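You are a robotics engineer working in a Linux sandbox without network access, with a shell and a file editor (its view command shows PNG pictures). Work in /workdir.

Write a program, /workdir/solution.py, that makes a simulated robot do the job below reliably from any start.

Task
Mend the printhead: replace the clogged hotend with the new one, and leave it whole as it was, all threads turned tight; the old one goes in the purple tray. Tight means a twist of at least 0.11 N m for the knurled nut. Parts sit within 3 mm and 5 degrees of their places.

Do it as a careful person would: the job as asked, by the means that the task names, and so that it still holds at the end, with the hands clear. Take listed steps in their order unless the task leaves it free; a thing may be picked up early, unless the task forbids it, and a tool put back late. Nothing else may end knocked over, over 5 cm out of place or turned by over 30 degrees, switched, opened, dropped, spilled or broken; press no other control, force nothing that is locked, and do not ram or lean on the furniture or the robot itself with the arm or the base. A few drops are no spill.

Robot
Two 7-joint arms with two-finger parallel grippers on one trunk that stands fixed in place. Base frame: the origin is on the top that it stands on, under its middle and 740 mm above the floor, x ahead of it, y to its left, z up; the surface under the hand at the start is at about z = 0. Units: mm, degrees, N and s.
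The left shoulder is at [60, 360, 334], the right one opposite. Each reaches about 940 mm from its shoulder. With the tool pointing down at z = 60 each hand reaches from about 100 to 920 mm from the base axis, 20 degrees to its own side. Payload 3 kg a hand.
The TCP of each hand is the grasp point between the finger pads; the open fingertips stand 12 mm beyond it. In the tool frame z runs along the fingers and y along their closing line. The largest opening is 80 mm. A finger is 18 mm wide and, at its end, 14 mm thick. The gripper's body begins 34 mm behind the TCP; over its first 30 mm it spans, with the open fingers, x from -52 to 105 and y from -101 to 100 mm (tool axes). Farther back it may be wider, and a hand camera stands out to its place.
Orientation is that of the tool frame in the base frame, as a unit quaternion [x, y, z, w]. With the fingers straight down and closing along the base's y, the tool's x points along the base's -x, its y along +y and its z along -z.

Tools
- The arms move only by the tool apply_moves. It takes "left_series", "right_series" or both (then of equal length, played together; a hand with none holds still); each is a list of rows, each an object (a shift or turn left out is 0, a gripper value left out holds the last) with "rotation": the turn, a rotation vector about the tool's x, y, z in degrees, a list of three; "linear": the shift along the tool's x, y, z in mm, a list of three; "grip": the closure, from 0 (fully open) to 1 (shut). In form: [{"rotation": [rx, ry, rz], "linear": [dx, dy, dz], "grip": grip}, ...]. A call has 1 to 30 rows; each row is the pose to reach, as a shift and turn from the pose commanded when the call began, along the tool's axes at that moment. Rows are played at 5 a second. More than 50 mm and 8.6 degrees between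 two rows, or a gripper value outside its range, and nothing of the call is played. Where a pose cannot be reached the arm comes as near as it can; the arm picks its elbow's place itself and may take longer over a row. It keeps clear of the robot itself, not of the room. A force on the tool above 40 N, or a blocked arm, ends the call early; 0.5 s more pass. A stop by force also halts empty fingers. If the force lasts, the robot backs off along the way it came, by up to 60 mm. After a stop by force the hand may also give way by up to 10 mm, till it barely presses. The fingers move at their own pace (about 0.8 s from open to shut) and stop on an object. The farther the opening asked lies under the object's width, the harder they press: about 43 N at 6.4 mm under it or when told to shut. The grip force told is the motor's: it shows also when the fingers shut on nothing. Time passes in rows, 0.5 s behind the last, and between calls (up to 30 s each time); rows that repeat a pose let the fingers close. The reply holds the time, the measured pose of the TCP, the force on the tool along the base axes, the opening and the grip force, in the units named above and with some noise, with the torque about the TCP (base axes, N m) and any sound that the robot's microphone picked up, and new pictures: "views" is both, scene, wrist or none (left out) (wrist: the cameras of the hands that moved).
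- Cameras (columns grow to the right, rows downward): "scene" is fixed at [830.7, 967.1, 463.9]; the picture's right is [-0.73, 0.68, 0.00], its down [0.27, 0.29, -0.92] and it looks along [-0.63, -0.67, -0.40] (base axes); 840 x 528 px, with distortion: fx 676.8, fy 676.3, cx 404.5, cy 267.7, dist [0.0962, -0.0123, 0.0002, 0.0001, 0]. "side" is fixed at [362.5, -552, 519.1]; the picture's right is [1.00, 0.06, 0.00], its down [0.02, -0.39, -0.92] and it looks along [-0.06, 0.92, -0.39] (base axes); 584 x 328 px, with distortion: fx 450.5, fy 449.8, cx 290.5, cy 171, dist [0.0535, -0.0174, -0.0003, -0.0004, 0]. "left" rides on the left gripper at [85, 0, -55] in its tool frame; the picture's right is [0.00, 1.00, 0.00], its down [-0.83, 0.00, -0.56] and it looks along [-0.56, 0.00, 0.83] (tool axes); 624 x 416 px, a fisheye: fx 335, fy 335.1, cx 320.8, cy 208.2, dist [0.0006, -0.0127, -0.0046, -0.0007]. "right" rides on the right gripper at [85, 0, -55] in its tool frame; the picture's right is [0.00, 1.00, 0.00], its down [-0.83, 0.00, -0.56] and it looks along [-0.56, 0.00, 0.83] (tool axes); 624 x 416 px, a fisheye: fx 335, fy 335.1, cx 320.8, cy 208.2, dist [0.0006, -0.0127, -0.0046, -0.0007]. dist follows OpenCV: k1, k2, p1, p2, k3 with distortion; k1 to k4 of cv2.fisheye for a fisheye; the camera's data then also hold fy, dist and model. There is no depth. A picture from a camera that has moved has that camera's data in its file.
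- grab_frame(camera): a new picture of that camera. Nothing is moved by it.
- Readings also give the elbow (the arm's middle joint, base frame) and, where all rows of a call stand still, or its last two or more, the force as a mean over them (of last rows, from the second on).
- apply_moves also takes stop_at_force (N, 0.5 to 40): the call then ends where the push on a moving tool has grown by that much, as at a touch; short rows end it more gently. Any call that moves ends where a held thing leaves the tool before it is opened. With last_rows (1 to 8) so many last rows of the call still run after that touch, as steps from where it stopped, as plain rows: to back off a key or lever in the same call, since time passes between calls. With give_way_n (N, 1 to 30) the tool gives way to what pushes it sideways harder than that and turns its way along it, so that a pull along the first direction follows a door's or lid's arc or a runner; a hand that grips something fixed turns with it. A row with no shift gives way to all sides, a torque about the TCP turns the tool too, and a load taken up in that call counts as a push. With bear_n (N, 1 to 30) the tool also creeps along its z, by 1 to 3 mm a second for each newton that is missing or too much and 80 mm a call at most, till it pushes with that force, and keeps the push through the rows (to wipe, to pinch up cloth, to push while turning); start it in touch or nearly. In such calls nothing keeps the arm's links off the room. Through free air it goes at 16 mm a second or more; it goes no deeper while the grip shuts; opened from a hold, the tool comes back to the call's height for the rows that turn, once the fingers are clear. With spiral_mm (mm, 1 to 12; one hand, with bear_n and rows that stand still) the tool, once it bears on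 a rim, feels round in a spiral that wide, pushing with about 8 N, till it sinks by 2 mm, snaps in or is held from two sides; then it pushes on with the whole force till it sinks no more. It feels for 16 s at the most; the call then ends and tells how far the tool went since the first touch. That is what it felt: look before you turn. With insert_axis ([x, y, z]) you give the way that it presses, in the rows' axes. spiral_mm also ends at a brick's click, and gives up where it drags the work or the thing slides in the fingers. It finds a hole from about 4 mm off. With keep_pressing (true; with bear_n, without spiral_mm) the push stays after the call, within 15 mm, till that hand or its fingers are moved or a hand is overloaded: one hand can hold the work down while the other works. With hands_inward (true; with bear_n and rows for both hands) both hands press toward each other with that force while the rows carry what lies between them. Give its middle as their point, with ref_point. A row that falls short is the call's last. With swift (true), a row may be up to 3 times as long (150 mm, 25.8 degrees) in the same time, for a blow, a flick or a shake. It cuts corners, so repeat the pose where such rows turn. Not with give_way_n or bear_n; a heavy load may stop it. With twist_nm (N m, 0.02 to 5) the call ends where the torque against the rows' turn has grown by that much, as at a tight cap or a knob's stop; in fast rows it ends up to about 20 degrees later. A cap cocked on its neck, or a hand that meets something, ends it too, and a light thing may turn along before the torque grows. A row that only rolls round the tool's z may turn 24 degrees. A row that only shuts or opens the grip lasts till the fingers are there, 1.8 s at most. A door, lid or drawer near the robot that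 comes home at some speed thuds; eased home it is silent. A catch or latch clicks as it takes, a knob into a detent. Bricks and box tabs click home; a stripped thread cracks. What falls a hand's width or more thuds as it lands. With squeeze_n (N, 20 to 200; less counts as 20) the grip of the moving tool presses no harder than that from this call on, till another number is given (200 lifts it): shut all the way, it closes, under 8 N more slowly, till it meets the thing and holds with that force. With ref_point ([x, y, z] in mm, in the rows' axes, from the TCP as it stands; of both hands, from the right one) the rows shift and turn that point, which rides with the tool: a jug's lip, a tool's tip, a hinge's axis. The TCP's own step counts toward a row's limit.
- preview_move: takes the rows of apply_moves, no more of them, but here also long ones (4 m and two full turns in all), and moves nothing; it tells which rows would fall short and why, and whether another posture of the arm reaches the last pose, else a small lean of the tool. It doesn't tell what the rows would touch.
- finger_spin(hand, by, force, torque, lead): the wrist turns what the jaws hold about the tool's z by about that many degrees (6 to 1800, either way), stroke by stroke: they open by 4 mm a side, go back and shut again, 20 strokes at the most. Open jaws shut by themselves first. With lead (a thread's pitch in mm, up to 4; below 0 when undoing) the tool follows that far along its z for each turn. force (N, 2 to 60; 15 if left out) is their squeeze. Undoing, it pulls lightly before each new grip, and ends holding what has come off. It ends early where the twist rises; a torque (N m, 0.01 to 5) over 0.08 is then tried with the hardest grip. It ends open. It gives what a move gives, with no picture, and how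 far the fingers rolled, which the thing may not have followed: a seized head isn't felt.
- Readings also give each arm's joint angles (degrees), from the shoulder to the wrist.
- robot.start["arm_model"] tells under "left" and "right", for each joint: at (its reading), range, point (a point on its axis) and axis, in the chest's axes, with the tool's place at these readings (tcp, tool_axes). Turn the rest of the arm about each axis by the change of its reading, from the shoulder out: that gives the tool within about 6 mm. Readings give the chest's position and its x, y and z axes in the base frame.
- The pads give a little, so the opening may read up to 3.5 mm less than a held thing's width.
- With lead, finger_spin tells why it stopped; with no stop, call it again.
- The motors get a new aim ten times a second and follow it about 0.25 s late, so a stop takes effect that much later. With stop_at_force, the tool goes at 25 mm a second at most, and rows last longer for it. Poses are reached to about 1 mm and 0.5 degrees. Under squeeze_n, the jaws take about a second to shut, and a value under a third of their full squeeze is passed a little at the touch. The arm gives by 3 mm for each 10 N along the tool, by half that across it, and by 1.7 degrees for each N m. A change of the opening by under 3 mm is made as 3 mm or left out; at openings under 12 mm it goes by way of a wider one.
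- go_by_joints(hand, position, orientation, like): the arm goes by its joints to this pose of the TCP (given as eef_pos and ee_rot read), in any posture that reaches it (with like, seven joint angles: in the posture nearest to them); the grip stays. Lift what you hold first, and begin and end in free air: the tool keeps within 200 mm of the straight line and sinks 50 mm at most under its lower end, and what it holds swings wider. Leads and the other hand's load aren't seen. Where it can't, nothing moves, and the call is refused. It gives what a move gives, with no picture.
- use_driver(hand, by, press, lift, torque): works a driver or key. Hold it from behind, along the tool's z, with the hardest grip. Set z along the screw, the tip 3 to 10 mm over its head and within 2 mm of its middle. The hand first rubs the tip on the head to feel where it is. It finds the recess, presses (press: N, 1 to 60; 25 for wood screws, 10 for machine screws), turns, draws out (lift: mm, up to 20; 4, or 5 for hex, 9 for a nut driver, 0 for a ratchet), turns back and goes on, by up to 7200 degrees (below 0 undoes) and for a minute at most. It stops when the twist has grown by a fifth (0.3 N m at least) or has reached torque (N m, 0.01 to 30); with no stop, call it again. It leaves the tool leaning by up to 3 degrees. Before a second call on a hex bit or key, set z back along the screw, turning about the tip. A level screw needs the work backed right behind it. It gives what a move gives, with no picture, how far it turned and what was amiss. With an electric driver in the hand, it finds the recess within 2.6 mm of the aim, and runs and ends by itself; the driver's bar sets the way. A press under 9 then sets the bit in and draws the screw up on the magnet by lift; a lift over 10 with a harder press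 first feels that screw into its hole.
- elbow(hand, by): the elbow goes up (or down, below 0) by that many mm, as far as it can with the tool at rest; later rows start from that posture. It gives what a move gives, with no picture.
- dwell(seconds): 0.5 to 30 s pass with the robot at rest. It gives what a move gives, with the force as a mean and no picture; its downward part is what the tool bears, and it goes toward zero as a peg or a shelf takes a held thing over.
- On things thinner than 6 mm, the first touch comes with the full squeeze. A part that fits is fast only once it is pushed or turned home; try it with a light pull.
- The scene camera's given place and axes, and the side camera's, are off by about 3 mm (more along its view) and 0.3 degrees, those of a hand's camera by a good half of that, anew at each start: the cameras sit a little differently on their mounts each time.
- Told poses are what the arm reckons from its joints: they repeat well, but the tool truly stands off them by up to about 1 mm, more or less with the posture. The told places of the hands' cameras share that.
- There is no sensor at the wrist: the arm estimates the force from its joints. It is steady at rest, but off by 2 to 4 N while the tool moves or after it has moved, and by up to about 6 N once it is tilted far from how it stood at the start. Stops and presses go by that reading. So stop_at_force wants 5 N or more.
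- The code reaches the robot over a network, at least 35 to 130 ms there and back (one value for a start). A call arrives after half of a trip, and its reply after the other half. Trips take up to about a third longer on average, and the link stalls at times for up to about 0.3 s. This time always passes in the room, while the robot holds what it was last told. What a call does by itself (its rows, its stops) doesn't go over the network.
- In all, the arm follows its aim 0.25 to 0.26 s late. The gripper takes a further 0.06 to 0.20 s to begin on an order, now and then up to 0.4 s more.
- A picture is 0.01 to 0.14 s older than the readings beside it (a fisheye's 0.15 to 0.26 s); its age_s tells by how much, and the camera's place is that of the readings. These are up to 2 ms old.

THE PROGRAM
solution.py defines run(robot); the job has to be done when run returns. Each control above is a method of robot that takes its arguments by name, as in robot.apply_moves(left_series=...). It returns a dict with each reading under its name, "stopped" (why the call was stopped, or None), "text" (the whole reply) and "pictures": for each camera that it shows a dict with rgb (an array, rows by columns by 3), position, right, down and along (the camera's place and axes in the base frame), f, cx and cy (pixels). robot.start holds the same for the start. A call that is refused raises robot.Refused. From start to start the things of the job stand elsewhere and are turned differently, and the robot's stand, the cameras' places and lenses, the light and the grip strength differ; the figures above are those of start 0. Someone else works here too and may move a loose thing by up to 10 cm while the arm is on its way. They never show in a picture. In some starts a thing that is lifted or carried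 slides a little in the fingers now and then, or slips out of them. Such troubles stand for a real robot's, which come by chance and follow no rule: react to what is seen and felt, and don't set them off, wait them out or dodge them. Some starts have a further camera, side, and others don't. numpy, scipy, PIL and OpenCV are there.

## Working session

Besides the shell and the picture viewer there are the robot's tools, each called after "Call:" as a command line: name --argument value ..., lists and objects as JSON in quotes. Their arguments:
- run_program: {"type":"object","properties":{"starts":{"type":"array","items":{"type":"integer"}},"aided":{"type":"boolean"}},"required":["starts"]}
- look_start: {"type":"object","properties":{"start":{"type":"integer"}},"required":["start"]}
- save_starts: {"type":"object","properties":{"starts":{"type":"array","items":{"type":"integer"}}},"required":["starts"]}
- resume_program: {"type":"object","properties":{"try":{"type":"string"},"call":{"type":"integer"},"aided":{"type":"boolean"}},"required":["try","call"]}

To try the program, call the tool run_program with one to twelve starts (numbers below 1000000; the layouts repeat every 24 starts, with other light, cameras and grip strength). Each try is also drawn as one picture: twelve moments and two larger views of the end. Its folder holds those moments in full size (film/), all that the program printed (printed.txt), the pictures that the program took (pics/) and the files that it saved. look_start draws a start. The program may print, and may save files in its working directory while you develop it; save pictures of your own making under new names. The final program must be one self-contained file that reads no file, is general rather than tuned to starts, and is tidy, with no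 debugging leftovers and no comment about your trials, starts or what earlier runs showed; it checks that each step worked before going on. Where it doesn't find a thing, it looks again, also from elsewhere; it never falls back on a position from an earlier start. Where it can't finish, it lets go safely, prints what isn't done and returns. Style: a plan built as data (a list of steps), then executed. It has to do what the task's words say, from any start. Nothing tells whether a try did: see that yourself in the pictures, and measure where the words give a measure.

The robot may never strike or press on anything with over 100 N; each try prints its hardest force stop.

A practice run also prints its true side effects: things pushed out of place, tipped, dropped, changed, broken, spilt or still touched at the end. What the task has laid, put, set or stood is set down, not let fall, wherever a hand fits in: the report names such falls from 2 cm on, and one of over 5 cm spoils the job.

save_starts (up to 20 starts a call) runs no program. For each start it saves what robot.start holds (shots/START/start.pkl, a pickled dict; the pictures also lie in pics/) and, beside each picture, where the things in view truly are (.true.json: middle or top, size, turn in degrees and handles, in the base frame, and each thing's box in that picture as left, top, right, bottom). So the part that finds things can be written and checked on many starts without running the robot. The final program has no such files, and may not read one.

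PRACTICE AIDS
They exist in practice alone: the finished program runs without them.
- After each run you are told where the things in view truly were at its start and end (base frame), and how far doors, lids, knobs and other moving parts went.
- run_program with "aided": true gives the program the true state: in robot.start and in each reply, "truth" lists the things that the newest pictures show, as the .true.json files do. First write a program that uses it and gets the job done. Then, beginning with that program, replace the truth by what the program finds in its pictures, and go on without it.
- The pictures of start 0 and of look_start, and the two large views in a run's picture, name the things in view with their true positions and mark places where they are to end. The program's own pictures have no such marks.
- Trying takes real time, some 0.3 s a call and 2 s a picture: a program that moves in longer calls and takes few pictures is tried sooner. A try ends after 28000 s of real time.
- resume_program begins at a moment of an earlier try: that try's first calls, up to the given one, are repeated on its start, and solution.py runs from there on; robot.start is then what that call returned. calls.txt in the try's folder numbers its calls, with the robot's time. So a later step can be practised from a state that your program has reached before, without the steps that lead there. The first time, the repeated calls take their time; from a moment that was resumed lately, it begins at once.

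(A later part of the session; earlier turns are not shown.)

```bash
cd /workdir; cat src/g_arm.py src/h_planner.py
```

```text
# ----------------------------------------------------------------------------------------- arm

class Arm:
    """One arm: where its tool is (`place`), where it was last told to be (`aim`) and what it holds."""

    def __init__(self, robot, hand):
        self.robot, self.hand = robot, hand
        self.mount, self.doubt = CAMERA, 3.
        self.rest = outlook(hand, 140, 490, 490)
        self.load, self.awkward, self.refused = None, [], []
        self.read(robot.start)
        self.aim, self.hover = self.place, 420

    def read(self, reply):
        self.place = pose(*reply[f'{self.hand}_eef_pos'])
        self.place[:3, :3] = Rotation.from_quat(reply[f'{self.hand}_ee_rot']).as_matrix()
        self.joints = np.array(reply[f'{self.hand}_joint angles'], float)
        self.opening, self.squeeze = reply[f'{self.hand}_grip_width'], reply[f'{self.hand}_grip_force']
        if self.load and self.squeeze < 4:
            thing, self.load, self.aim = self.load, None, self.place
            thing.put(level(thing.place, 0))
            thing.lost = True
            raise Trouble(f'the {thing.name} slipped out of the fingers')

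    def rows(self, way):
        """The rows for a list of (pose, opening or None)."""
        steps = [motion(self.aim, tool).tolist() for tool, _ in way]
        return [{'linear': step[:3], 'rotation': step[3:], **({} if opening is None else {'grip': 1 - opening / 80})}
                for step, (_, opening) in zip(steps, way)]

    def reachable(self, tools):
        """How many of these poses, one after the other, are in reach."""
        rows = self.rows([(tool, None) for tool in tools])
        text = self.robot.preview_move(**{f'{self.hand}_series': rows})['text']
        short = re.search(r'fall short\D*(\d+)', text)
        return int(short[1]) - 1 if short else len(tools)

    def play(self, way, force=None):
        """Go through a list of (pose, opening or None); with `force`, tells whether a touch ended it."""
        options = {'stop_at_force': force} if force else {}
        for first in range(0, len(way), 30):
            part = way[first:first + 30]
            reply = self.robot.apply_moves(**{f'{self.hand}_series': self.rows(part)}, **options)
            tools, self.aim = [self.aim] + [tool for tool, _ in part], part[-1][0]
            self.read(reply)
            if reply['stopped'] and force and "row's line" in reply['text']:
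                passed = [tool for start, end in zip(tools, tools[1:]) for tool in line(start, end, .2)]
                self.aim = min(passed, key=lambda tool: norm(tool[:3, 3] - self.place[:3, 3]))
                return True
            self.check_arrival(reply)
        return False

    def check_arrival(self, reply):
        miss = motion(self.aim, self.place)
        if reply['stopped'] or norm(miss[:3]) > 6 or norm(miss[3:]) > 4:
            self.aim = self.place
            self.awkward.append(self.joints)
            raise Trouble(reply['stopped'] or f'the {self.hand} arm fell short')

    def move(self, goal, step=40., opening=None):
        self.play([(tool, opening) for tool in line(self.aim, goal, step)])

    def feel(self, goal, force, slowly=14.):
        """Go straight to a pose, the last stretch slowly; tells whether something was touched."""
        way = motion(self.aim, goal)
        share = 1 - slowly / (norm(way[:3]) + 1e-6)
        near = self.aim @ pose(*way * max(share, 0))
        tools = (line(self.aim, near, 5) if share > 0 else []) + line(near, goal, 2)
        return self.play([(tool, None) for tool in tools], force)

    def grip(self, opening):
        self.play([(self.aim, opening)])

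    def rise(self):
        """Go straight up to the height that the tool came down from, as far as that is in reach."""
        if self.hover > self.aim[2, 3] + 1:
            way = line(self.aim, raised(self.aim, self.hover - self.aim[2, 3]), 25)
            self.play([(tool, None) for tool in way[:self.reachable(way)]])

    def swing(self, joints):
        """Go to a posture by the joints; tells whether the robot would do so."""
        tool = skeleton(self.hand, joints[None])[0][0]
        orientation = Rotation.from_matrix(tool[:3, :3]).as_quat().tolist()
        try:
            reply = self.robot.go_by_joints(hand=self.hand, position=tool[:3, 3].tolist(), orientation=orientation,
                                            like=joints.tolist())
        except self.robot.Refused:
            self.refused.append((self.joints + joints) / 2)
            return False
        self.aim, self.hover = tool, tool[2, 3]
        self.read(reply)
        self.check_arrival(reply)
        return True

    def tighten(self, torque):
        """Let the wrist turn what is between the fingers; tells whether the twist rose to `torque`."""
        reply = self.robot.finger_spin(hand=self.hand, by=240, force=20, torque=torque, lead=PITCH)
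        self.read(reply)
        self.aim = self.place
        return 'rose to the torque' in reply['text']

    def look(self, opening=None):
        """Come to rest, with the fingers at this opening, and take a picture."""
        self.grip(opening)
        picture = self.robot.grab_frame(camera=self.hand)['pictures'][self.hand]
        return View(picture, self.place[:3, 3], self.opening, self.mount)


# ------------------------------------------------------------------------------------- planner

Reach = namedtuple('Reach', 'cost joints', defaults=(np.inf, None))

MARGIN, NARROW = 25, 8  # the free space that is wanted round the arm, and the least that will do
OVER_STUDS = 132  # the lowest TCP height at which a held part clears the head


def cheapest(options, price, patience=60):
    """The (cost, option) with the lowest cost; an option is a tuple that begins with a cost of its own."""
    best = np.inf, None
    for option in sorted(options, key=lambda option: option[0]):
        if option[0] >= best[0] or patience == 0:
            break
        cost = option[0] + price(*option[1:])
        patience -= bool(np.isfinite(cost))
        best = min(best, (cost, option), key=lambda pair: pair[0])
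    return best


class Planner:
    """Chooses postures and ways that keep an arm off the room, the things and the robot itself."""

    def __init__(self, things, arms):
        self.things, self.room, self.random = things, Room(), np.random.default_rng(0)
        self.idle = {arm.hand: skeleton(other.hand, other.rest[None])[1][0] for arm, other in zip(arms, arms[::-1])}

    def gaps(self, arm, balls, touching=(), grounded=0):
        """The least free space round sets of balls; the last `grounded` of each may touch the table."""
        points, radii = balls[..., :3], balls[..., 3]
        floor = np.minimum(points[..., 2], self.room.distance(points) + np.interp(points[..., 2], (60, 130), (12, -6)))
        floor[..., floor.shape[-1] - grounded:] = np.inf
        free, low = np.minimum(floor, self.room.stand.distance(points) - 10), points[..., 2] - radii < 150
        for thing in self.things:
            if low.any() and not (thing.holder or thing.lost or thing in touching):
                free[low] = np.minimum(free[low], thing.distance(points[low]))
        return np.minimum(free - radii, ball_gaps(balls, self.idle[arm.hand])).min(-1)

    def arm_gaps(self, arm, joints, hand):
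        """For rows of joint angles: the balls of the `hand`, and the free space round the rest of the arm."""
        tools, balls = skeleton(arm.hand, joints)
        hands = np.tile(hand, (len(joints), 1, 1))
        hands[..., :3] = hand[:, :3] @ tools[:, :3, :3].swapaxes(1, 2) + tools[:, None, :3, 3]
        own = ball_gaps(np.concatenate([hands, balls[:, -2:]], 1), balls[:, :3]).min(-1) - 10
        return hands, np.minimum(own, self.gaps(arm, balls[:, 3:]))

    def priced(self, arm, tool, opening, touching=()):
        """The postures that reach a pose without touching anything, and how awkward each is."""
        hand = hand_balls(opening)
        gap = self.gaps(arm, np.c_[carry(tool, hand[:, :3]), hand[:, 3]], touching, 4)
        joints = postures(arm.hand, tool, 5.) if gap > 0 else np.zeros((0, 7))
        joints = joints[np.abs(joints[:, 2]) < 110]
        if not len(joints):
            return joints, np.zeros(0)
        gaps = np.minimum(self.arm_gaps(arm, joints, hand)[1], gap)
        failures = sum(np.abs(joints - tried).max(1) < 20 for tried in arm.awkward)
        costs = strain(joints) + 4 * np.maximum(1 - gaps / MARGIN, 0) ** 2 + 4 * failures
        return joints[gaps > 0], costs[gaps > 0]

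    def reach(self, arm, tool, opening, touching=(), lowest=70):
        """The best posture over a pose, at least `lowest` high, from which the tool can go straight down to it."""
        best = Reach()
        joints, costs = self.priced(arm, tool, opening, touching)
        for height, fine in ((45, 0), (75, 3), (105, 1.2), (OVER_STUDS, .6), (155, 0)):
            if len(joints) and height >= tool[2, 3] - 5:
                above, prices = self.priced(arm, raised(tool, height - tool[2, 3]), opening, touching)
                jumps = np.abs(above[:, None] - joints).max(2)
                smooth = jumps.min(1) < 30
                joints, costs = above[smooth], np.maximum(prices, costs[jumps.argmin(1)])[smooth]
                totals = costs + fine + np.abs(joints - arm.joints).max(1, initial=0) / 400
                if height >= lowest and totals.min(initial=np.inf) < best.cost:
                    best = Reach(totals.min(), joints[totals.argmin()])
        return best

    def sweep(self, arm, joints, touching=()):
        """The free space round the whole arm and its load, for rows of joint angles."""
        hand = hand_balls(arm.opening)
        if arm.load:
            solid = arm.load.bulk.solids[0]
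            rim = carry(solid.frame, np.c_[solid.rim[4::9], np.full(8, solid.bottom)])
            hand = np.r_[hand, np.c_[carry(arm.load.offset, rim), np.zeros(8)]]
        hands, gaps = self.arm_gaps(arm, joints, hand)
        return np.minimum(gaps, self.gaps(arm, hands, touching))

    def targets(self, arm, ends, trees):
        """Postures to grow the trees towards: first the plain ways round, then ever more at random."""
        axes = np.eye(7)
        own = axes[0] + axes[6]
        high = outlook(arm.hand, 0, 450, 450) * (1 - own)
        yield ends[1]
        for lift in (10, 22, 45):
            yield from (joints - lift * axes[1] for joints in (*ends, ends.mean(0)))
        for count in range(500):
            tree = trees[count % 2]
            joints = tree[self.random.integers(len(tree))][-1]
            yield joints * own + high if count % 5 == 0 else joints + self.random.normal(0, 14, 7)

    def route(self, arm, goal):
        """A roomy way to a posture, found by growing a tree of ways from each end; None if there is none."""
        def advance(start, end):
            joints = np.linspace(start, end, int(np.abs(end - start).max() / 2) + 2)
            wanted = np.minimum((end_gaps + np.abs(joints[:, None] - ends).max(2) / 2).min(1), margin) - 3
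            free = self.sweep(arm, joints) > wanted
            for refused in arm.refused:
                free &= np.abs(joints - refused).max(1) > 3
            return end if free.all() else joints[int(.7 * free.argmin())]

        ends, trees = np.array([arm.joints, goal]), ([[arm.joints]], [[goal]])
        end_gaps = self.sweep(arm, ends)
        for count, target in enumerate(self.targets(arm, ends, trees)):
            margin, target = np.interp(count, (100, 400), (MARGIN, NARROW)), np.clip(target, LOWEST + 4, HIGHEST - 4)
            for tree in trees[::(-1) ** count]:
                branch = min(tree, key=lambda way: norm(way[-1] - target))
                target = advance(branch[-1], target)
                tree.append(branch + [target])
            if trees[0][-1][-1] is trees[1][-1][-1]:
                break
        else:
            return None
        rest, way = trees[0][-1][1:] + trees[1][-1][-2::-1], [arm.joints]
        while rest:
            skip = next((k for k in range(len(rest) - 1, 0, -1) if advance(way[-1], rest[k]) is rest[k]), 0)
            way, rest = way + [rest[skip]], rest[skip + 1:]
        return legs(arm.hand, way)

    def spots(self, thing, near, arms):
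        """Bare places on the table for a thing, as (cost, pose): near a point, and handy for these arms."""
        points = ground(near[:2] - 600, near[:2] + 600, 24).reshape(-1, 3)
        space = self.room.bare_radius(points)
        for other in self.things:
            if other is not thing and not (other.holder or other.lost):
                space = np.minimum(space, other.distance(points + 5 * UP) - 10)
        costs = norm(points[:, :2] - near[:2], axis=1) / 120 + np.maximum(thing.radius + 45 - space, 0) / 20
        for arm in arms:
            away = norm((points - MIRROR[arm.hand] * SHOULDER)[:, :2], axis=1)
            costs += np.maximum(np.abs(away - 540) - 200, 0) / 30
            space[np.abs(away - 500) > 290] = 0
        return [(cost, pose(*point)) for cost, point, free in zip(costs, points, space) if free > thing.radius + 20]

    def viewpoints(self, arm, target):
        """Postures that look down on the surroundings of a point, from different sides; the best first."""
        found = []
        for yaw in range(0, 360, 60):
            options = [(abs(lean) / 20, pose(*target[:2], rz=yaw) @ pose(ry=180 + lean) @ pose(42, 0, -230))
                       for lean in (0, -15, 15, -30, 30)]
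            cost, option = cheapest(options, lambda tool: self.priced(arm, tool, 80)[1].min(initial=np.inf))
            if option:
                joints, costs = self.priced(arm, option[1], 80)
                found.append((cost, joints[costs.argmin()]))
        return sorted(found, key=lambda pair: pair[0])


def legs(hand, way):
    """The postures to go to, with more of them where the tool would swing wide or sink."""
    if len(way) > 2:
        return legs(hand, way[:2]) + legs(hand, way[1:])
    path = skeleton(hand, np.linspace(way[0], way[-1], 15))[0][:, :3, 3]
    wide = norm(path - np.linspace(path[0], path[-1], 15), axis=1).max() > 120
    if wide or path[:, 2].min() < path[[0, -1], 2].min() - 30:
        return legs(hand, [way[0], (way[0] + way[1]) / 2, way[1]])
    return [way[-1]]
```

```bash
cd /workdir; cat src/j_job.py src/i_eyes.py
```

```text
# ------------------------------------------------------------------------------------- the job

# A way to take a thing: the tool's pose on it, after the thing has been turned by `skew` about its z.
Hold = namedtuple('Hold', 'cost arm grasp skew')

# Bearing, distance and pitch of the views that cover the table.
SURVEY = {'left': ((45, 470, 35), (0, 560, 25), (-50, 450, 40)),
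          'right': ((25, 520, 25), (-15, 620, 25), (-55, 450, 40))}
PALM_ON_STUD = 71  # a TCP height on the head that the palm lets it reach everywhere
RELAY = 3.5  # what it costs to set a thing down on the way and take it anew


class Mover:
    """Takes the hands to the things, and the things to their places on the table."""

    def __init__(self, robot):
        self.robot, self.things = robot, make_things()
        self.head, self.tray = self.things['carriage'], self.things['tray']
        self.arms = [Arm(robot, 'left'), Arm(robot, 'right')]
        self.planner, self.eyes = Planner(list(self.things.values()), self.arms), Eyes(self.things)
        self.shifts = itertools.cycle((0, 20, -12))

    def travel(self, arm, goal):
        """Take an arm to a posture; the other one makes room first."""
        for other in self.arms:
            if other is not arm and goal is not arm.rest and np.abs(other.joints - other.rest).max() > 40:
                self.travel(other, other.rest)
        arm.rise()
        arm.refused.clear()
        for _ in range(4):
            way = self.planner.route(arm, goal)
            if way is None:
                break
            if all(arm.swing(joints) for joints in way):
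                return
        arm.awkward.append(goal)
        raise Trouble(f'the {arm.hand} arm finds no way')

    def touched(self, thing, tool):
        """What the hand may come close to when it takes or leaves a thing at this pose."""
        return [thing] + [other for other in (self.head, self.tray)
                          if other.distance(tool[:3, 3] * [1, 1, 0] + 14 * UP) < -7]

    def reach(self, arm, thing, tool):
        touching = self.touched(thing, tool)
        return self.planner.reach(arm, tool, thing.width + 12, touching, OVER_STUDS if self.head in touching else 70)

    def approach(self, arm, thing, tool):
        """Bring a hand over the pose at which it is to take or leave a thing."""
        above = raised(tool, arm.aim[2, 3] - tool[2, 3])
        reach = self.reach(arm, thing, tool)
        if reach.joints is None:
            raise Trouble(f'the {arm.hand} hand does not get at the {thing.name}')
        if np.abs(motion(arm.aim, above)).max() > 12 or np.abs(arm.joints - reach.joints).max() > 45:
            self.travel(arm, reach.joints)
        way = line(arm.aim, tool, 40)
        if arm.reachable(way) < len(way):
            arm.awkward.append(reach.joints)
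            raise Trouble(f'the {arm.hand} hand does not get down to the {thing.name}')

    def survey(self):
        """Pictures of the whole table from high up, each time from somewhat other places."""
        shift, views = next(self.shifts), []
        for arm in self.arms:
            for bearing, distance, pitch in SURVEY[arm.hand]:
                self.travel(arm, outlook(arm.hand, bearing + shift, distance, 430, pitch))
                views.append(arm.look())
        return views

    def find(self, thing):
        """Look for a thing round the place where it was, from several sides, and then all over the table."""
        middle, views = thing.place[:3, 3], []
        options = [(cost + arm.doubt, arm, joints) for arm in self.arms if not arm.load
                   for cost, joints in self.planner.viewpoints(arm, middle)]
        for _, arm, joints in sorted(options, key=lambda option: option[0])[:3]:
            self.travel(arm, joints)
            views.append(arm.look(80))
            if self.eyes.spot(views, thing, middle, 260):
                return
        if not self.eyes.spot(self.survey(), thing, np.array([400, 0]), 800):
            self.eyes.false_leads.clear()
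            raise Trouble(f'the {thing.name} is nowhere to be seen')

    def holds(self, thing, arms, square=False):
        """The ways in which these arms may take a thing; `square` ones also serve on the head."""
        turns, leans, sides, skews = (0, 180), (0,), (0,), (0,)
        if not thing.period:
            turns, skews = (0,), range(0, 360, 30)
        elif 'hotend' in thing.name and not square:
            leans, sides, skews = (0, -10, 10, -20, 20, -35, 35, -50, 50), (0, -14, 14), (0, -20, 20, -40, 40)
        return [Hold(turn / 200 + (abs(lean) + abs(side) + abs(skew) * (thing.period > 0)) / 10, arm,
                     thing.grasp(turn, lean, side), skew)
                for arm, turn, lean, side, skew in itertools.product(arms, turns, leans, sides, skews)]

    def best_hold(self, thing, place, holds):
        return cheapest(holds, lambda arm, grasp, skew: self.reach(arm, thing, place @ pose(rz=skew) @ grasp).cost)

    def visit(self, thing, holds, limit=np.inf):
        """Bring a hand close over a thing on the table and see where it lies; returns the hold, if any is in reach."""
        for _ in range(4):
            if thing.lost:
                self.find(thing)
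            expected = thing.place
            cost, hold = self.best_hold(thing, expected, holds)
            if cost >= limit:
                return None
            tool = expected @ pose(rz=hold.skew) @ hold.grasp
            self.approach(hold.arm, thing, tool)
            hold.arm.move(raised(tool, 38), opening=thing.width + 16)
            self.eyes.locate(hold.arm.look(), thing, hold.arm.doubt)
            if np.abs(motion(expected, thing.place)).max() < 4:
                return hold
        raise Trouble(f'the {thing.name} does not keep still')

    def straddle(self, arm, thing, tool, lowest=0.):
        """Go down with the open fingers on both sides of a thing, at least to `lowest` if not to the pose."""
        arm.move(raised(tool, arm.aim[2, 3] - tool[2, 3]))
        if arm.feel(tool, 9) and arm.aim[2, 3] > max(tool[2, 3] + 3, lowest):
            raise Trouble(f'the fingers do not get round the {thing.name}')

    def close_on(self, arm, thing, place):
        """Grip a thing, which thereby comes to lie at `place`."""
        arm.grip(thing.width - (4 if thing.period else 3))
        if arm.squeeze < 6 or abs(arm.opening - thing.width + 1) > 3:
            arm.grip(thing.width + 10)
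            raise Trouble(f'the fingers have not got the {thing.name}')
        thing.put(place, arm)
        arm.load = thing

    def let_go(self, thing, holder=None):
        arm, thing.holder.load = thing.holder, None
        thing.put(thing.place if holder else level(thing.place, self.eyes.table), holder)
        arm.grip(thing.width + 9)

    def pick(self, thing, holds, limit=np.inf):
        """Take a thing from the table with one of these holds; tells whether any was in reach."""
        hold = self.visit(thing, holds, limit)
        if hold:
            place = thing.place @ pose(rz=hold.skew)
            self.straddle(hold.arm, thing, place @ hold.grasp)
            self.close_on(hold.arm, thing, place)
            hold.arm.rise()
        return bool(hold)

    def lower(self, thing, place):
        """Lower the held thing until it rests at a place."""
        arm, tool = thing.holder, place @ inv(thing.offset)
        arm.move(raised(tool, arm.aim[2, 3] - tool[2, 3]))
        arm.move(raised(tool, min(32, arm.aim[2, 3] - tool[2, 3])))
        if arm.feel(raised(tool, -.5), 8) and arm.aim[2, 3] > tool[2, 3] + 12:
            raise Trouble(f'something is under the {thing.name}')

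    def set_down(self, thing, holds=()):
        """Put the held thing on a bare spot of the table, where one of these `holds` can take it again."""
        arm, grasp = thing.holder, inv(thing.offset)

        def price(place):
            cost = self.reach(arm, thing, place @ grasp).cost
            return cost + self.best_hold(thing, place, holds)[0] - least if holds and cost < np.inf else cost

        least = min([hold.cost for hold in holds], default=0)
        takers = [hold.arm for hold in holds if hold.cost == least][:1]
        options = [(cost + abs(wrap(turn)) / 300, level(spot @ pose(rz=yaw_of(thing.place) + turn), self.eyes.table))
                   for cost, spot in self.planner.spots(thing, self.head.place[:3, 3], {arm, *takers})
                   for turn in range(0, 360, 45)]
        option = cheapest(options, price)[1]
        if option is None:
            raise Trouble(f'there is no room for the {thing.name} on the table')
        self.approach(arm, thing, option[1] @ grasp)
        self.lower(thing, option[1])
        self.let_go(thing)
        arm.move(raised(arm.aim, 38))
        self.eyes.locate(arm.look(), thing, arm.doubt)

    def bring(self, thing, places, holds):
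        """Carry a thing over one of these places, setting it down on the way if its hold has to change."""
        def best_place(arm, grasp):
            return cheapest([(0, place) for place in places], lambda place: self.reach(arm, thing, place @ grasp).cost)

        grasps = {(hold.arm, hold.grasp.tobytes()): hold.grasp for hold in holds}
        costs = {key: best_place(key[0], grasp)[0] for key, grasp in grasps.items()}
        holds = [hold._replace(cost=hold.cost + costs[hold.arm, hold.grasp.tobytes()]) for hold in holds]
        relayed = RELAY + min(hold.cost for hold in holds)
        if thing.holder in self.arms:
            direct = best_place(thing.holder, inv(thing.offset))[0] < relayed
        else:
            others = self.holds(thing, self.arms)
            direct = self.pick(thing, holds, relayed + self.best_hold(thing, thing.place, others)[0])
            if not direct and not self.pick(thing, others):
                raise Trouble(f'no hand gets at the {thing.name}')
        if not direct:
            self.set_down(thing, holds)
            if not self.pick(thing, holds):
                raise Trouble(f'no hand can take the {thing.name} to its place')
        option = best_place(thing.holder, inv(thing.offset))[1]
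        if option is None:
            self.set_down(thing)
            raise Trouble(f'the {thing.name} cannot be brought to its place')
        self.approach(thing.holder, thing, option[1] @ inv(thing.offset))
        return option[1]


# ------------------------------------------------------------------------------ finding things

RECOGNISED = .36  # the least agreement between a shape's edges and a picture
COLOURED = .4  # the least agreement between a shape's colours and the pictures


class Eyes:
    """Keeps what is known about the things' places in line with the pictures."""

    def __init__(self, things):
        self.things, self.head = list(things.values()), things['carriage']
        self.table, self.false_leads = 0., []

    def whole(self, thing):
        """A thing's shape, with all that sits on it."""
        shape = thing.shape
        for part in self.things:
            if part.holder is thing:
                shape = shape.joined(part.shape, part.offset)
        return shape

    def match(self, view, thing, guess, spans, slack, shape=None):
        """Lay a thing on a picture, within `spans` of a guess: (how well it agrees, its pose)."""
        hand = view.blinds
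        view.blinds = hand + [(other.shape, other.place) for other in self.things
                              if other not in (thing, thing.holder) and not other.lost
                              and not (shape and other.holder is thing) and norm((other.place - guess)[:2, 3]) < 200]
        turnable = np.array([1, 1, 1, 1, 1, thing.period > 0])
        place, score = snap([view], shape or thing.shape, guess, turnable * spans)
        place, share = fit([view], shape or thing.shape, place, turnable * slack)
        view.blinds = hand
        return min(score, share), place

    def sightings(self, views, thing, middle, span):
        """Places within `span` of a point where the table shows a thing's colours, the likeliest first."""
        step = np.clip(max(thing.radius / 12, span / 200), 2, 6)
        found = search(views, self.whole(thing), middle[:2] - span, middle[:2] + span, step, thing.period)
        taken = [other for other in self.things if other is not thing and not (other.holder or other.lost)]
        return [level(place, self.table) for score, place in found if score > COLOURED
                and all(other.distance(place[:3, 3] + 5 * UP) > 3 for other in taken)
                and all(lead is not thing or norm((there - place)[:2, 3]) > 15 for lead, there in self.false_leads)]

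    def spot(self, views, thing, middle, span):
        """Find a thing roughly, from afar; tells whether it was seen."""
        places = self.sightings(views, thing, middle, span)
        if places:
            thing.put(places[0])
        return bool(places)

    def locate(self, view, thing, doubt):
        """Find a thing exactly, on the table right below; `doubt` is how far the camera may be off in height."""
        def trial(guess):
            return self.match(view, thing, guess, (5, 5, 0, 0, 0, 8), (2, 2, doubt, 0, 0, 2), self.whole(thing))

        known = level(thing.place, self.table)
        trials = [trial(known)]
        if trials[0][0] < .7:
            turns = (0, 90) if thing.period == 180 else (0,)
            trials += [trial(place @ pose(rz=turn))
                       for place in self.sightings([view], thing, known[:3, 3], 150) for turn in turns]
        quality, place = max(trials, key=lambda pair: pair[0])
        if quality < RECOGNISED:
            thing.lost = True
            self.false_leads.append((thing, known))
            raise Trouble(f'the {thing.name} is not where it was')
        turn = wrap(yaw_of(place) - yaw_of(known), thing.period) if thing.period else 0
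        thing.put(pose(*place[:3, 3], rz=yaw_of(known) + turn))

    def follow_head(self, view):
        """Take note of the small shifts that the head makes when it is worked on."""
        before = self.head.place
        quality, place = self.match(view, self.head, before, (3, 3, 0, 0, 0, 2), (1.5, 1.5, 0, 0, 0, 1.5))
        if quality > 1.4 * RECOGNISED:
            self.head.put(place)
        else:
            self.locate(view, self.head, 0)
        if np.abs(motion(before, self.head.place)).max() > 8:
            raise Trouble('the head has moved')

    def follow_load(self, view, thing):
        """Measure how a thing sits in the fingers."""
        if thing.period:
            trials = [((0, 3, 3, 0, 0, 0), (.5, 2, 2, 2, 0, 1)), ((0, 8, 8, 16, 0, 0), (.5, 2, 2, 3, 0, 1))]
        else:
            trials = [((0, 2, 0, 0, 0, 0), (.5, 1, .2, 0, 0, 0)), ((0, 4, 4, 20, 0, 0), (.5, 1, 1, 3, 0, 0))]
        near, wide = (self.match(view, thing, thing.place, spans, slack) for spans, slack in trials)
        quality, place = wide if wide[0] > near[0] + .1 else near
        if quality > RECOGNISED:
            thing.put(place, thing.holder)
        return quality > RECOGNISED

    def follow_part(self, view, thing):
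        """Measure how a part sits on the head; tells whether it was seen there."""
        if 'hotend' in thing.name:
            spans, slack = (1.5, 4, 6, 0, 0, 0), (1, 2, 1.5, 2, 0, 2)
        else:
            spans, slack = (0, 0, 8, 0, 0, 0), np.array([.5, .5, 2, 1, 1, .5]) * [1, 1, 1, *[thing.period > 0] * 3]
        quality, place = self.match(view, thing, self.head.place @ raised(thing.seat, 3), spans, slack)
        if quality > RECOGNISED:
            thing.put(place, self.head)
        return quality > RECOGNISED

    def calibrate(self, arm, views, places):
        """From views of the head at several rolls, and where each put it: the camera's place, and the head's."""
        known = np.vstack([np.c_[np.eye(3), -(view.tool @ view.mount)[:3, :3]] / .3 for view in views])
        seen = np.hstack([place[:3, 3] for place in places]) / .3
        prior = np.diag([0, 0, 1 / .7, 1 / 2.5, 1 / 2.5, 1 / 2.5])
        head, shift = np.linalg.lstsq(np.r_[known, prior], np.r_[seen, np.zeros(6)], rcond=None)[0].reshape(2, 3)
        for view in views:
            view.mount = view.mount @ pose(*shift)
        slack = 2, 2, .6, 0, 0, 2, 1.5, 1.5, 2, .2, .2, .2
        place, share = fit(views, self.whole(self.head), pose(*head, rz=yaw_of(places[0])), slack)
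        if share < 1.4 * RECOGNISED:
            raise Trouble('the views of the head do not agree')
        self.head.put(place)
        arm.mount, arm.doubt, self.table = views[0].mount, .5, place[2, 3]
```

```bash
cd /workdir; cat src/k_steps.py; cat dev/harness.py
```

```text
class Job(Mover):
    """The steps of the repair. Each can be begun again, from whatever state a trouble has left."""

    def __init__(self, robot):
        super().__init__(robot)
        self.team, self.worker, self.attempt = [], None, 0

    # ---- getting ready

    def look_round(self, _):
        """Find the head, the tray and the new hotend, and what else stands on the table."""
        views = self.survey()
        loose = [self.head, self.tray, self.things['new hotend']]
        for part in self.things.values():
            if part not in loose:
                part.holder, part.offset = self.head, part.seat
        for thing in loose:
            if not self.eyes.spot(views, thing, np.array([400, 0]), 800):
                raise Trouble(f'the {thing.name} is nowhere to be seen')
        for part in self.things.values():
            part.lost = False
        solids = [solid.placed(thing.place) for thing in loose for solid in thing.bulk.solids]
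        for view in views:
            self.planner.room.add(view, solids)
        self.planner.room.settle(solids)

    def measure_head(self, head):
        """Choose the hands for the work on the head, and measure the head with their cameras."""
        if head.lost:
            self.find(head)
        costs = np.array([[self.best_hold(part, part.place, self.holds(part, [arm], True))[0]
                           for part in self.things.values() if part.holder is head] for arm in self.arms])
        team = min([0, 1], [0], [1], key=lambda team: costs[team].min(0).sum() + 15 * len(team))
        self.team = [self.arms[k] for k in team]
        for arm in self.team:
            self.calibrate(arm)

    def calibrate(self, arm):
        """Look at the head with the hand rolled in different ways."""
        head = self.head
        views, places, turns = [], [], []
        for _ in range(4):
            tools = {turn: head.place @ pose(z=OVER_STUDS, rz=turn - 90) @ pose(ry=180) for turn in range(0, 360, 30)}
            options = [(abs(wrap(turn)) / 180 + sum(max(110 - abs(wrap(turn - other)), 0) / 8 for other in turns), turn)
                       for turn in tools if turn not in turns]
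            option = cheapest(options, lambda turn: self.reach(arm, head, tools[turn]).cost)[1]
            if option:
                self.travel(arm, self.reach(arm, head, tools[option[1]]).joints)
                views.append(arm.look(60))
                self.eyes.locate(views[-1], head, 3)
                places.append(head.place)
                turns.append(option[1])
        if len(views) < 2:
            raise Trouble('no hand gets at the head')
        self.eyes.calibrate(arm, views, places)

    # ---- work on the head

    def over(self, thing, skew=0.):
        """Bring the open hand over a part on the head and look; returns the tool's pose on the part."""
        if self.head.lost:
            self.find(self.head)
        hold = self.best_hold(thing, thing.place, self.holds(thing, self.team, True))[1]
        if hold is None:
            raise Trouble(f'no hand gets at the {thing.name}')
        self.worker, grasp = hold.arm, pose(rz=hold.skew + skew) @ hold.grasp
        self.approach(self.worker, thing, thing.place @ grasp)
        tool = thing.place @ grasp
        self.worker.move(raised(tool, self.eyes.table + OVER_STUDS - tool[2, 3]))
        self.eyes.follow_head(self.worker.look(thing.width + (8 if thing.width < 30 else 12)))
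        return level(thing.place, thing.place[2, 3]) @ grasp

    def pull_off(self, thing):
        """Take a part straight up from the head."""
        skew = (3.5, 5, 2)[self.attempt % 3] if 'hotend' in thing.name else 0
        tool, arm = self.over(thing, skew), self.worker
        self.straddle(arm, thing, tool, self.eyes.table + PALM_ON_STUD)
        self.close_on(arm, thing, thing.place @ pose(rz=skew))
        if arm.feel(raised(arm.aim, min(self.eyes.table + STUD_TOP + 3 - thing.place[2, 3], 60)), 16, 0):
            self.let_go(thing, self.head)
            raise Trouble(f'the {thing.name} is stuck on the head')
        arm.rise()

    def aligned(self, thing, z, nudge=(0, 0)):
        """The upright pose of the tool that holds a part over its seat, with its underside at height `z`."""
        arm = thing.holder
        seat = self.head.place @ pose(*thing.seat[:2, 3] + nudge, z)
        tool = level(arm.aim, 0) @ pose(ry=180)
        if thing.period:
            tool = pose(rz=yaw_of(seat) - yaw_of(tool @ thing.offset)) @ tool
        return pose(*(seat - tool @ thing.offset)[:3, 3]) @ tool

    def thread_on(self, thing, depth):
        """Bring a part to the head and lower it over the studs, until its underside is at `depth`."""
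        if self.head.lost:
            self.find(self.head)
        seats = [self.head.place @ thing.seat @ pose(rz=turn) for turn in ((0,) if thing.period else range(0, 360, 30))]
        self.bring(thing, seats, self.holds(thing, self.team, True))
        arm = self.worker = thing.holder
        entry = max(STUD_TOP - 12, depth)
        for nudge in ((0, 0), (0, 0), (0, 1), (0, -1), (1, 0), (-1, 0)):
            arm.move(self.aligned(thing, STUD_TOP + 10), 10)
            view = arm.look()
            seen = self.eyes.follow_load(view, thing)
            self.eyes.follow_head(view)
            tilt = np.degrees(np.arccos(min(thing.place[2, 2], 1)))
            if not seen or tilt > 3 or abs(thing.offset[2, 3] - thing.grip[1]) > 4:
                self.set_down(thing)
                raise Trouble(f'the {thing.name} sits askew in the fingers')
            arm.move(self.aligned(thing, STUD_TOP + 3, nudge), 4)
            arm.feel(self.aligned(thing, entry, nudge), 12)
            if thing.place[2, 3] - self.eyes.table < entry + 2.5:
                break
        else:
            raise Trouble(f'the {thing.name} does not go over the studs')
        if entry > depth:
            goal = self.aligned(thing, depth, nudge)
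            arm.feel(goal, 12)
            if arm.aim[2, 3] > max(goal[2, 3] + 2.5, self.eyes.table + PALM_ON_STUD):
                raise Trouble(f'the {thing.name} does not go down')

    def seated(self, thing):
        """Look whether a part sits in its place on the head."""
        arm = self.worker
        arm.move(raised(arm.aim, self.eyes.table + OVER_STUDS - 7 - arm.aim[2, 3]))
        for shift in (0, 20):
            arm.move(arm.aim @ pose(shift))
            view = arm.look(max(thing.width + 9, 40))
            self.eyes.follow_head(view)
            if self.eyes.follow_part(view, thing):
                miss = motion(thing.seat, thing.offset)
                return norm(miss[:3]) < 2.8 and norm(miss[3:5]) < 4
        return False

    # ---- nuts

    def roll_range(self):
        """How far the hand can roll from where it is, both ways; rolling up tightens."""
        arm, ends = self.worker, []
        for way in (-1, 1):
            rolls, sense = way * np.arange(12, 265, 12), way * MIRROR[arm.hand][1]
            joints = arm.joints + np.outer(sense * np.abs(rolls), np.eye(7)[6])
            free = (sense * (joints[:, 6] + 45) < 132) & (self.planner.sweep(arm, joints, [self.head]) > 8)
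            tools = [arm.aim @ pose(rz=roll) for roll in rolls[:np.cumprod(free).sum()]]
            ends.append(12 * way * arm.reachable(tools) if tools else 0)
        if ends[1] - ends[0] < 48:
            arm.awkward.append(arm.joints)
            raise Trouble('the hand has no room to turn')
        return ends

    def strokes(self, nut, way):
        """Turn a nut, stroke by stroke; after each, with the nut still gripped, yields its height over its seat."""
        arm, (start, end) = self.worker, self.roll_range()[::way]
        axis, roll = arm.aim, 0
        while True:
            back, forth = (np.linspace(a, b, int(np.ceil(abs(b - a) / 24)) + 1) for a, b in ((roll, start), (start, end)))
            height = (nut.offset - nut.seat)[2, 3]
            grip = nut.width - (5 if height < .3 else 3)
            arm.play([(axis @ pose(rz=angle), nut.width + 7) for angle in back]
                     + [(axis @ pose(z=(angle - start) * PITCH / 360, rz=angle), grip) for angle in forth])
            if arm.squeeze < 6:
                raise Trouble(f'the fingers have not got the {nut.name}')
            rise = (start - end) * PITCH / 360
            axis, roll, nut.offset = raised(axis, rise), end, raised(nut.offset, rise)
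            yield height + rise

    def comes_off(self, nut):
        """Pull lightly at the gripped nut; if it comes off, the hand keeps it."""
        arm, before = self.worker, self.worker.aim
        place = level(before, nut.place[2, 3]) @ pose(rz=90)
        if arm.feel(raised(before, 10), 7, 10):
            arm.move(before)
            return False
        nut.put(arm.place @ inv(before) @ place, arm)
        arm.load = nut
        return True

    # ---- the steps

    def undo(self, nut):
        if nut.holder is self.head:
            tool = self.over(nut)
            self.straddle(self.worker, nut, tool)
            for height in self.strokes(nut, -1):
                if height > THREAD and self.comes_off(nut):
                    break
                if height > THREAD + 2:
                    nut.offset = raised(nut.offset, -2)
                    raise Trouble(f'the {nut.name} does not come off')
        self.put_aside(nut)

    def take_off(self, thing):
        if thing.holder is self.head:
            self.pull_off(thing)
        self.put_aside(thing)

    def put_aside(self, thing):
        if thing.holder:
            self.set_down(thing)
        else:
            self.visit(thing, self.holds(thing, self.arms))

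    def discard(self, thing):
        if thing.holder is self.head:
            self.pull_off(thing)
        if self.tray.lost:
            self.find(self.tray)
        expected = self.tray.place
        places = [expected @ pose(z=4, rz=turn) for turn in range(0, 360, 30)]
        place = self.bring(thing, places, self.holds(thing, self.arms, True))
        arm = thing.holder
        self.eyes.locate(arm.look(), self.tray, arm.doubt)
        shift = (self.tray.place - expected)[:3, 3]
        if norm(shift) > 20:
            raise Trouble('the tray has moved')
        self.lower(thing, pose(*shift[:2]) @ place)
        self.let_go(thing, self.tray)
        arm.move(raised(arm.aim, 38))
        if self.eyes.match(arm.look(), thing, thing.place, (8, 8, 0, 0, 0, 12), (2, 2, 3, 0, 0, 2))[0] < .7 * RECOGNISED:
            thing.put(level(thing.place, 0))
            thing.lost = True
            raise Trouble(f'the {thing.name} is not in the tray')

    def put_on(self, thing):
        if thing.holder is self.head:
            self.pull_off(thing)
        self.thread_on(thing, thing.seat[2, 3])
        self.let_go(thing, self.head)
        thing.offset = thing.seat
        if not self.seated(thing):
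            raise Trouble(f'the {thing.name} does not sit in its place')

    def fasten(self, nut):
        if nut.holder is self.head:
            tool = self.over(nut)
            self.straddle(self.worker, nut, tool)
        else:
            self.thread_on(nut, nut.seat[2, 3] + THREAD)
            self.let_go(nut, self.head)
            nut.offset = raised(nut.seat, THREAD)
            tool = level(self.worker.aim, 0) @ pose(ry=180)
            self.worker.move(pose(*(nut.place - tool)[:3, 3] + nut.grip[1] * UP) @ tool)
        arm, caught = self.worker, False
        for height in self.strokes(nut, 1):
            if not caught and height < THREAD - 1:
                if self.comes_off(nut):
                    raise Trouble(f'the {nut.name} has not caught the thread')
                caught = True
            if height < -.9:
                break
        nut.offset = nut.seat
        arm.grip(nut.width + 7)
        tight = any(arm.tighten(TIGHT) for _ in range(3))
        if not (self.seated(nut) and tight):
            nut.offset = raised(nut.seat, max((nut.offset - nut.seat)[2, 3], 0))
            raise Trouble(f'the {nut.name} is not tight')

    def withdraw(self, _):
        for arm in self.arms:
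            if np.abs(arm.joints - arm.rest).max() > 40:
                self.travel(arm, arm.rest)

    # ---- troubles

    def back_off(self):
        """After a trouble: open an empty hand a little, and go up."""
        for arm in self.arms:
            if not arm.load and arm.squeeze > 4:
                arm.grip(min(arm.opening + 9, 80))
            arm.rise()

    def give_up(self):
        """Leave everything at rest, with the hands clear."""
        for action in [self.back_off] + [lambda arm=arm: arm.load and self.set_down(arm.load) for arm in self.arms]:
            try:
                action()
            except (Trouble, self.robot.Refused) as trouble:
                print(trouble)


TIGHT = .14  # N m, with a margin over the 0.11 that is asked for
ATTEMPTS = 6

PLAN = [
    (Job.look_round, 'carriage', 'find the things'),
    (Job.measure_head, 'carriage', 'measure the head'),
    (Job.undo, 'front nut', 'undo the front nut'),
    (Job.undo, 'rear nut', 'undo the rear nut'),
    (Job.take_off, 'grille', 'take off the grille'),
    (Job.take_off, 'fan', 'take off the fan'),
    (Job.take_off, 'shroud', 'take off the shroud'),
    (Job.take_off, 'duct', 'take off the cooling duct'),
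    (Job.take_off, 'clamp', 'take off the neck clamp'),
    (Job.discard, 'old hotend', 'put the clogged hotend in the purple tray'),
    (Job.put_on, 'new hotend', 'put in the new hotend'),
    (Job.put_on, 'clamp', 'put on the neck clamp'),
    (Job.put_on, 'duct', 'put on the cooling duct'),
    (Job.put_on, 'shroud', 'put on the shroud'),
    (Job.put_on, 'fan', 'put on the fan'),
    (Job.put_on, 'grille', 'put on the grille'),
    (Job.fasten, 'rear nut', 'turn the rear nut tight'),
    (Job.fasten, 'front nut', 'turn the front nut tight'),
    (Job.withdraw, 'carriage', 'take the hands away'),
]


def perform(job, step, name, words):
    """Do one step of the plan, beginning it again after a trouble; tells whether it is done."""
    for job.attempt in range(ATTEMPTS):
        try:
            if job.attempt:
                job.back_off()
            step(job, job.things[name])
            return True
        except (Trouble, job.robot.Refused) as trouble:
            print(f'Trying to {words}: {trouble}')
    return False


def run(robot):
    job = Job(robot)
    for number, step in enumerate(PLAN):
        if not perform(job, *step):
            job.give_up()
            print('Not done:', '; '.join(words for _, _, words in PLAN[number:]))
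            return
    print('The printhead is mended.')


# ======== development harness
import os, pickle, time, traceback, builtins
np.set_printoptions(precision=2, suppress=True, linewidth=220)
LOG = open('log.txt', 'a')
def log(*a): builtins.print(*a, file=LOG, flush=True)
def print(*a): log('!!!', *a); builtins.print(*a)
TRUE = {'carriage': ('head carriage', 24), 'new hotend': ('new hotend', -3.5), 'old hotend': ('clogged hotend', -3.5), 'clamp': ('neck clamp', 0), 'duct': ('cooling duct', -9),
        'shroud': ('fan shroud', 0), 'fan': ('head fan', 0), 'grille': ('fan grille', 0), 'rear nut': ('knurled nut', 0), 'front nut': ('knurled nut', 0), 'tray': ('purple tray', 0)}
class Spy:
    def __init__(s, robot):
        s.r, s.Refused, s.start, s.n, s.t, s.truth, s.job, s.pic, s.last = robot, robot.Refused, robot.start, 0, time.time(), [], None, 0, robot.start
    def __getattr__(s, name):
        def call(**k):
            t0 = time.time(); cpu = t0 - s.t
            hand = k.get('hand') or k.get('camera') or [a for a in k if a.endswith('series')][0][:-7]
            who = '<'.join([f.name for f in traceback.extract_stack()[:-1] if f.name not in ('play', '<genexpr>', 'run', 'perform', '<module>')][:-4:-1])
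            try: rep = getattr(s.r, name)(**k)
            except s.Refused as e:
                log('   REFUSED', who, np.round(k.get('like', [])), str(e)[:300]); s.t = time.time(); raise
            s.n += 1; s.t = time.time()
            if name == 'preview_move':
                if 'fall short' in rep['text']: log('   PREVIEW', who, len(k[hand + '_series']), rep['text'][:400].replace('\n', ' '))
                return rep
            arm = s.job.arms[hand == 'right']
            if name == 'grab_frame':
                s.pic += 1; s.truth = rep.get('truth') or []
                pickle.dump(dict(pic=rep['pictures'][hand], p=arm.place[:3, 3], R=arm.place[:3, :3], w=arm.opening, q=arm.joints, truth=rep.get('truth'), mount=arm.mount, state=state(s.job)), open('shot_%d.pkl' % s.pic, 'wb'))
                log('      pic', s.pic, who); return rep
            s.last = rep
            extra = [l[:200] for l in rep['text'].split('\n') if not l.startswith(('left_', 'right_', 'chest', 'clock', 'hardest', 'stops so', 'right joints', 'left joints'))]
            q = np.array(rep[hand + '_joint angles']); T = pose(*rep[hand + '_eef_pos']); T[:3, :3] = Rotation.from_quat(rep[hand + '_ee_rot']).as_matrix()
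            if name == 'apply_moves': r = k[hand + '_series']; m = motion(arm.aim @ pose(*r[-1]['linear'], *r[-1]['rotation']), T); more = 'n%d e%s' % (len(r), m[:3].round(1)) + (' rot%s' % m[3:].round(1) if norm(m[3:]) > 1 else '')
            elif name == 'go_by_joints': d = q - k['like']; more = 'e%s' % (T[:3, 3] - k['position']).round(1) + (' dq%s' % d.round() if np.abs(d).max() > 3 else '')
            else: more = ''
            log('%3d %5.1f %2.0f+%2.0fs %s %s' % (s.n, rep['clock'], cpu, s.t - t0, hand[0], who), T[:3, 3].round(1), more, 'F', np.round(rep[hand + '_contact_force']).astype(int), 'w', rep[hand + '_grip_width'], rep[hand + '_grip_force'], q.round().astype(int), *extra)
            return rep
        return call
def state(job):
    name = lambda h: None if h is None else getattr(h, 'name', None) or h.hand
    return dict(things={n: (name(t.holder), t.offset, t.lost) for n, t in job.things.items()}, table=job.eyes.table, team=[a.hand for a in job.team], worker=name(job.worker),
                arms={a.hand: (a.mount, a.doubt, a.aim, a.hover, name(a.load), a.awkward) for a in job.arms})
def restore(job, st, room=None):
    by = {**job.things, **{a.hand: a for a in job.arms}, None: None}
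    for n, (h, o, l) in st['things'].items(): t = job.things[n]; t.holder, t.offset, t.lost = by[h], o, l
    job.eyes.table, job.team, job.worker = st['table'], [by[h] for h in st['team']], by[st['worker']]
    for h, v in st['arms'].items(): a = by[h]; a.mount, a.doubt, a.aim, a.hover, load, a.awkward = v; a.load = by[load]
    if room: job.planner.room.bare = room[0]; job.planner.room.fill(room[1])
def vs_truth(thing, place):
    name, off = TRUE[thing.name]; c = carry(place, [0, off, 0])
    ts = [t for t in SPY.truth if t['name'] == name and 'centre' in t]
    if not ts: return ''
    t = min(ts, key=lambda t: norm(c[:2] - t['centre'][:2]))
    return 'true d%s dz %.1f dyaw %.1f tilt %s' % ((c[:2] - t['centre'][:2]).round(1), place[2, 3] - t['foot_top_z'][0], wrap(yaw_of(place) - t['yaw'], thing.period or 1e-9), t['tilt'])
_match, _sightings, _calibrate = Eyes.match, Eyes.sightings, Eyes.calibrate
def match(self, view, thing, guess, spans, slack, shape=None):
    q, place = _match(self, view, thing, guess, spans, slack, shape)
    log('        match', traceback.extract_stack()[-2].name, thing.name, 'q %.2f' % q, motion(guess, place), vs_truth(thing, place)); return q, place
def sightings(self, views, thing, middle, span):
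    out = _sightings(self, views, thing, middle, span); log('        sightings', thing.name, [(p[:2, 3].round().tolist(), round(yaw_of(p))) for p in out]); return out
def calibrate(self, arm, views, places):
    _calibrate(self, arm, views, places); log('        calibrated', arm.hand, motion(CAMERA, arm.mount), 'table %.2f' % self.table, vs_truth(self.head, self.head.place))
Eyes.match, Eyes.sightings, Eyes.calibrate = match, sightings, calibrate
def run(robot):
    global SPY
    SPY = Spy(robot); job = SPY.job = Job(SPY); first = 0; t0 = time.time()
    if RESUME:
        first = RESUME[1]; restore(job, pickle.load(open('../%s/state_%d.pkl' % RESUME[:2], 'rb')), pickle.load(open('../%s/room.pkl' % RESUME[0], 'rb')))
    plan = PLAN[:STOP]
    for number, step in list(enumerate(plan))[first:]:
        pickle.dump(state(job), open('state_%d.pkl' % number, 'wb')); pickle.dump((job.planner.room.bare, job.planner.room.heights), open('room.pkl', 'wb'))
        log('==== step', number, step[2], 'after call', SPY.n, 'clock', SPY.last['clock'], 'real %.0f' % (time.time() - t0))
        try: ok = perform(job, *step)
        except Exception: log(traceback.format_exc()); builtins.print(traceback.format_exc()[-600:]); return
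        if not ok: print('FAILED at', number, step[2]); return
    pickle.dump(state(job), open('state_%d.pkl' % len(plan), 'wb'))
    if EXTRA: EXTRA(job)
    print('finished, real %.0f s, clock %.0f' % (time.time() - t0, SPY.last['clock']))
RESUME, STOP, EXTRA = None, 99, None
```

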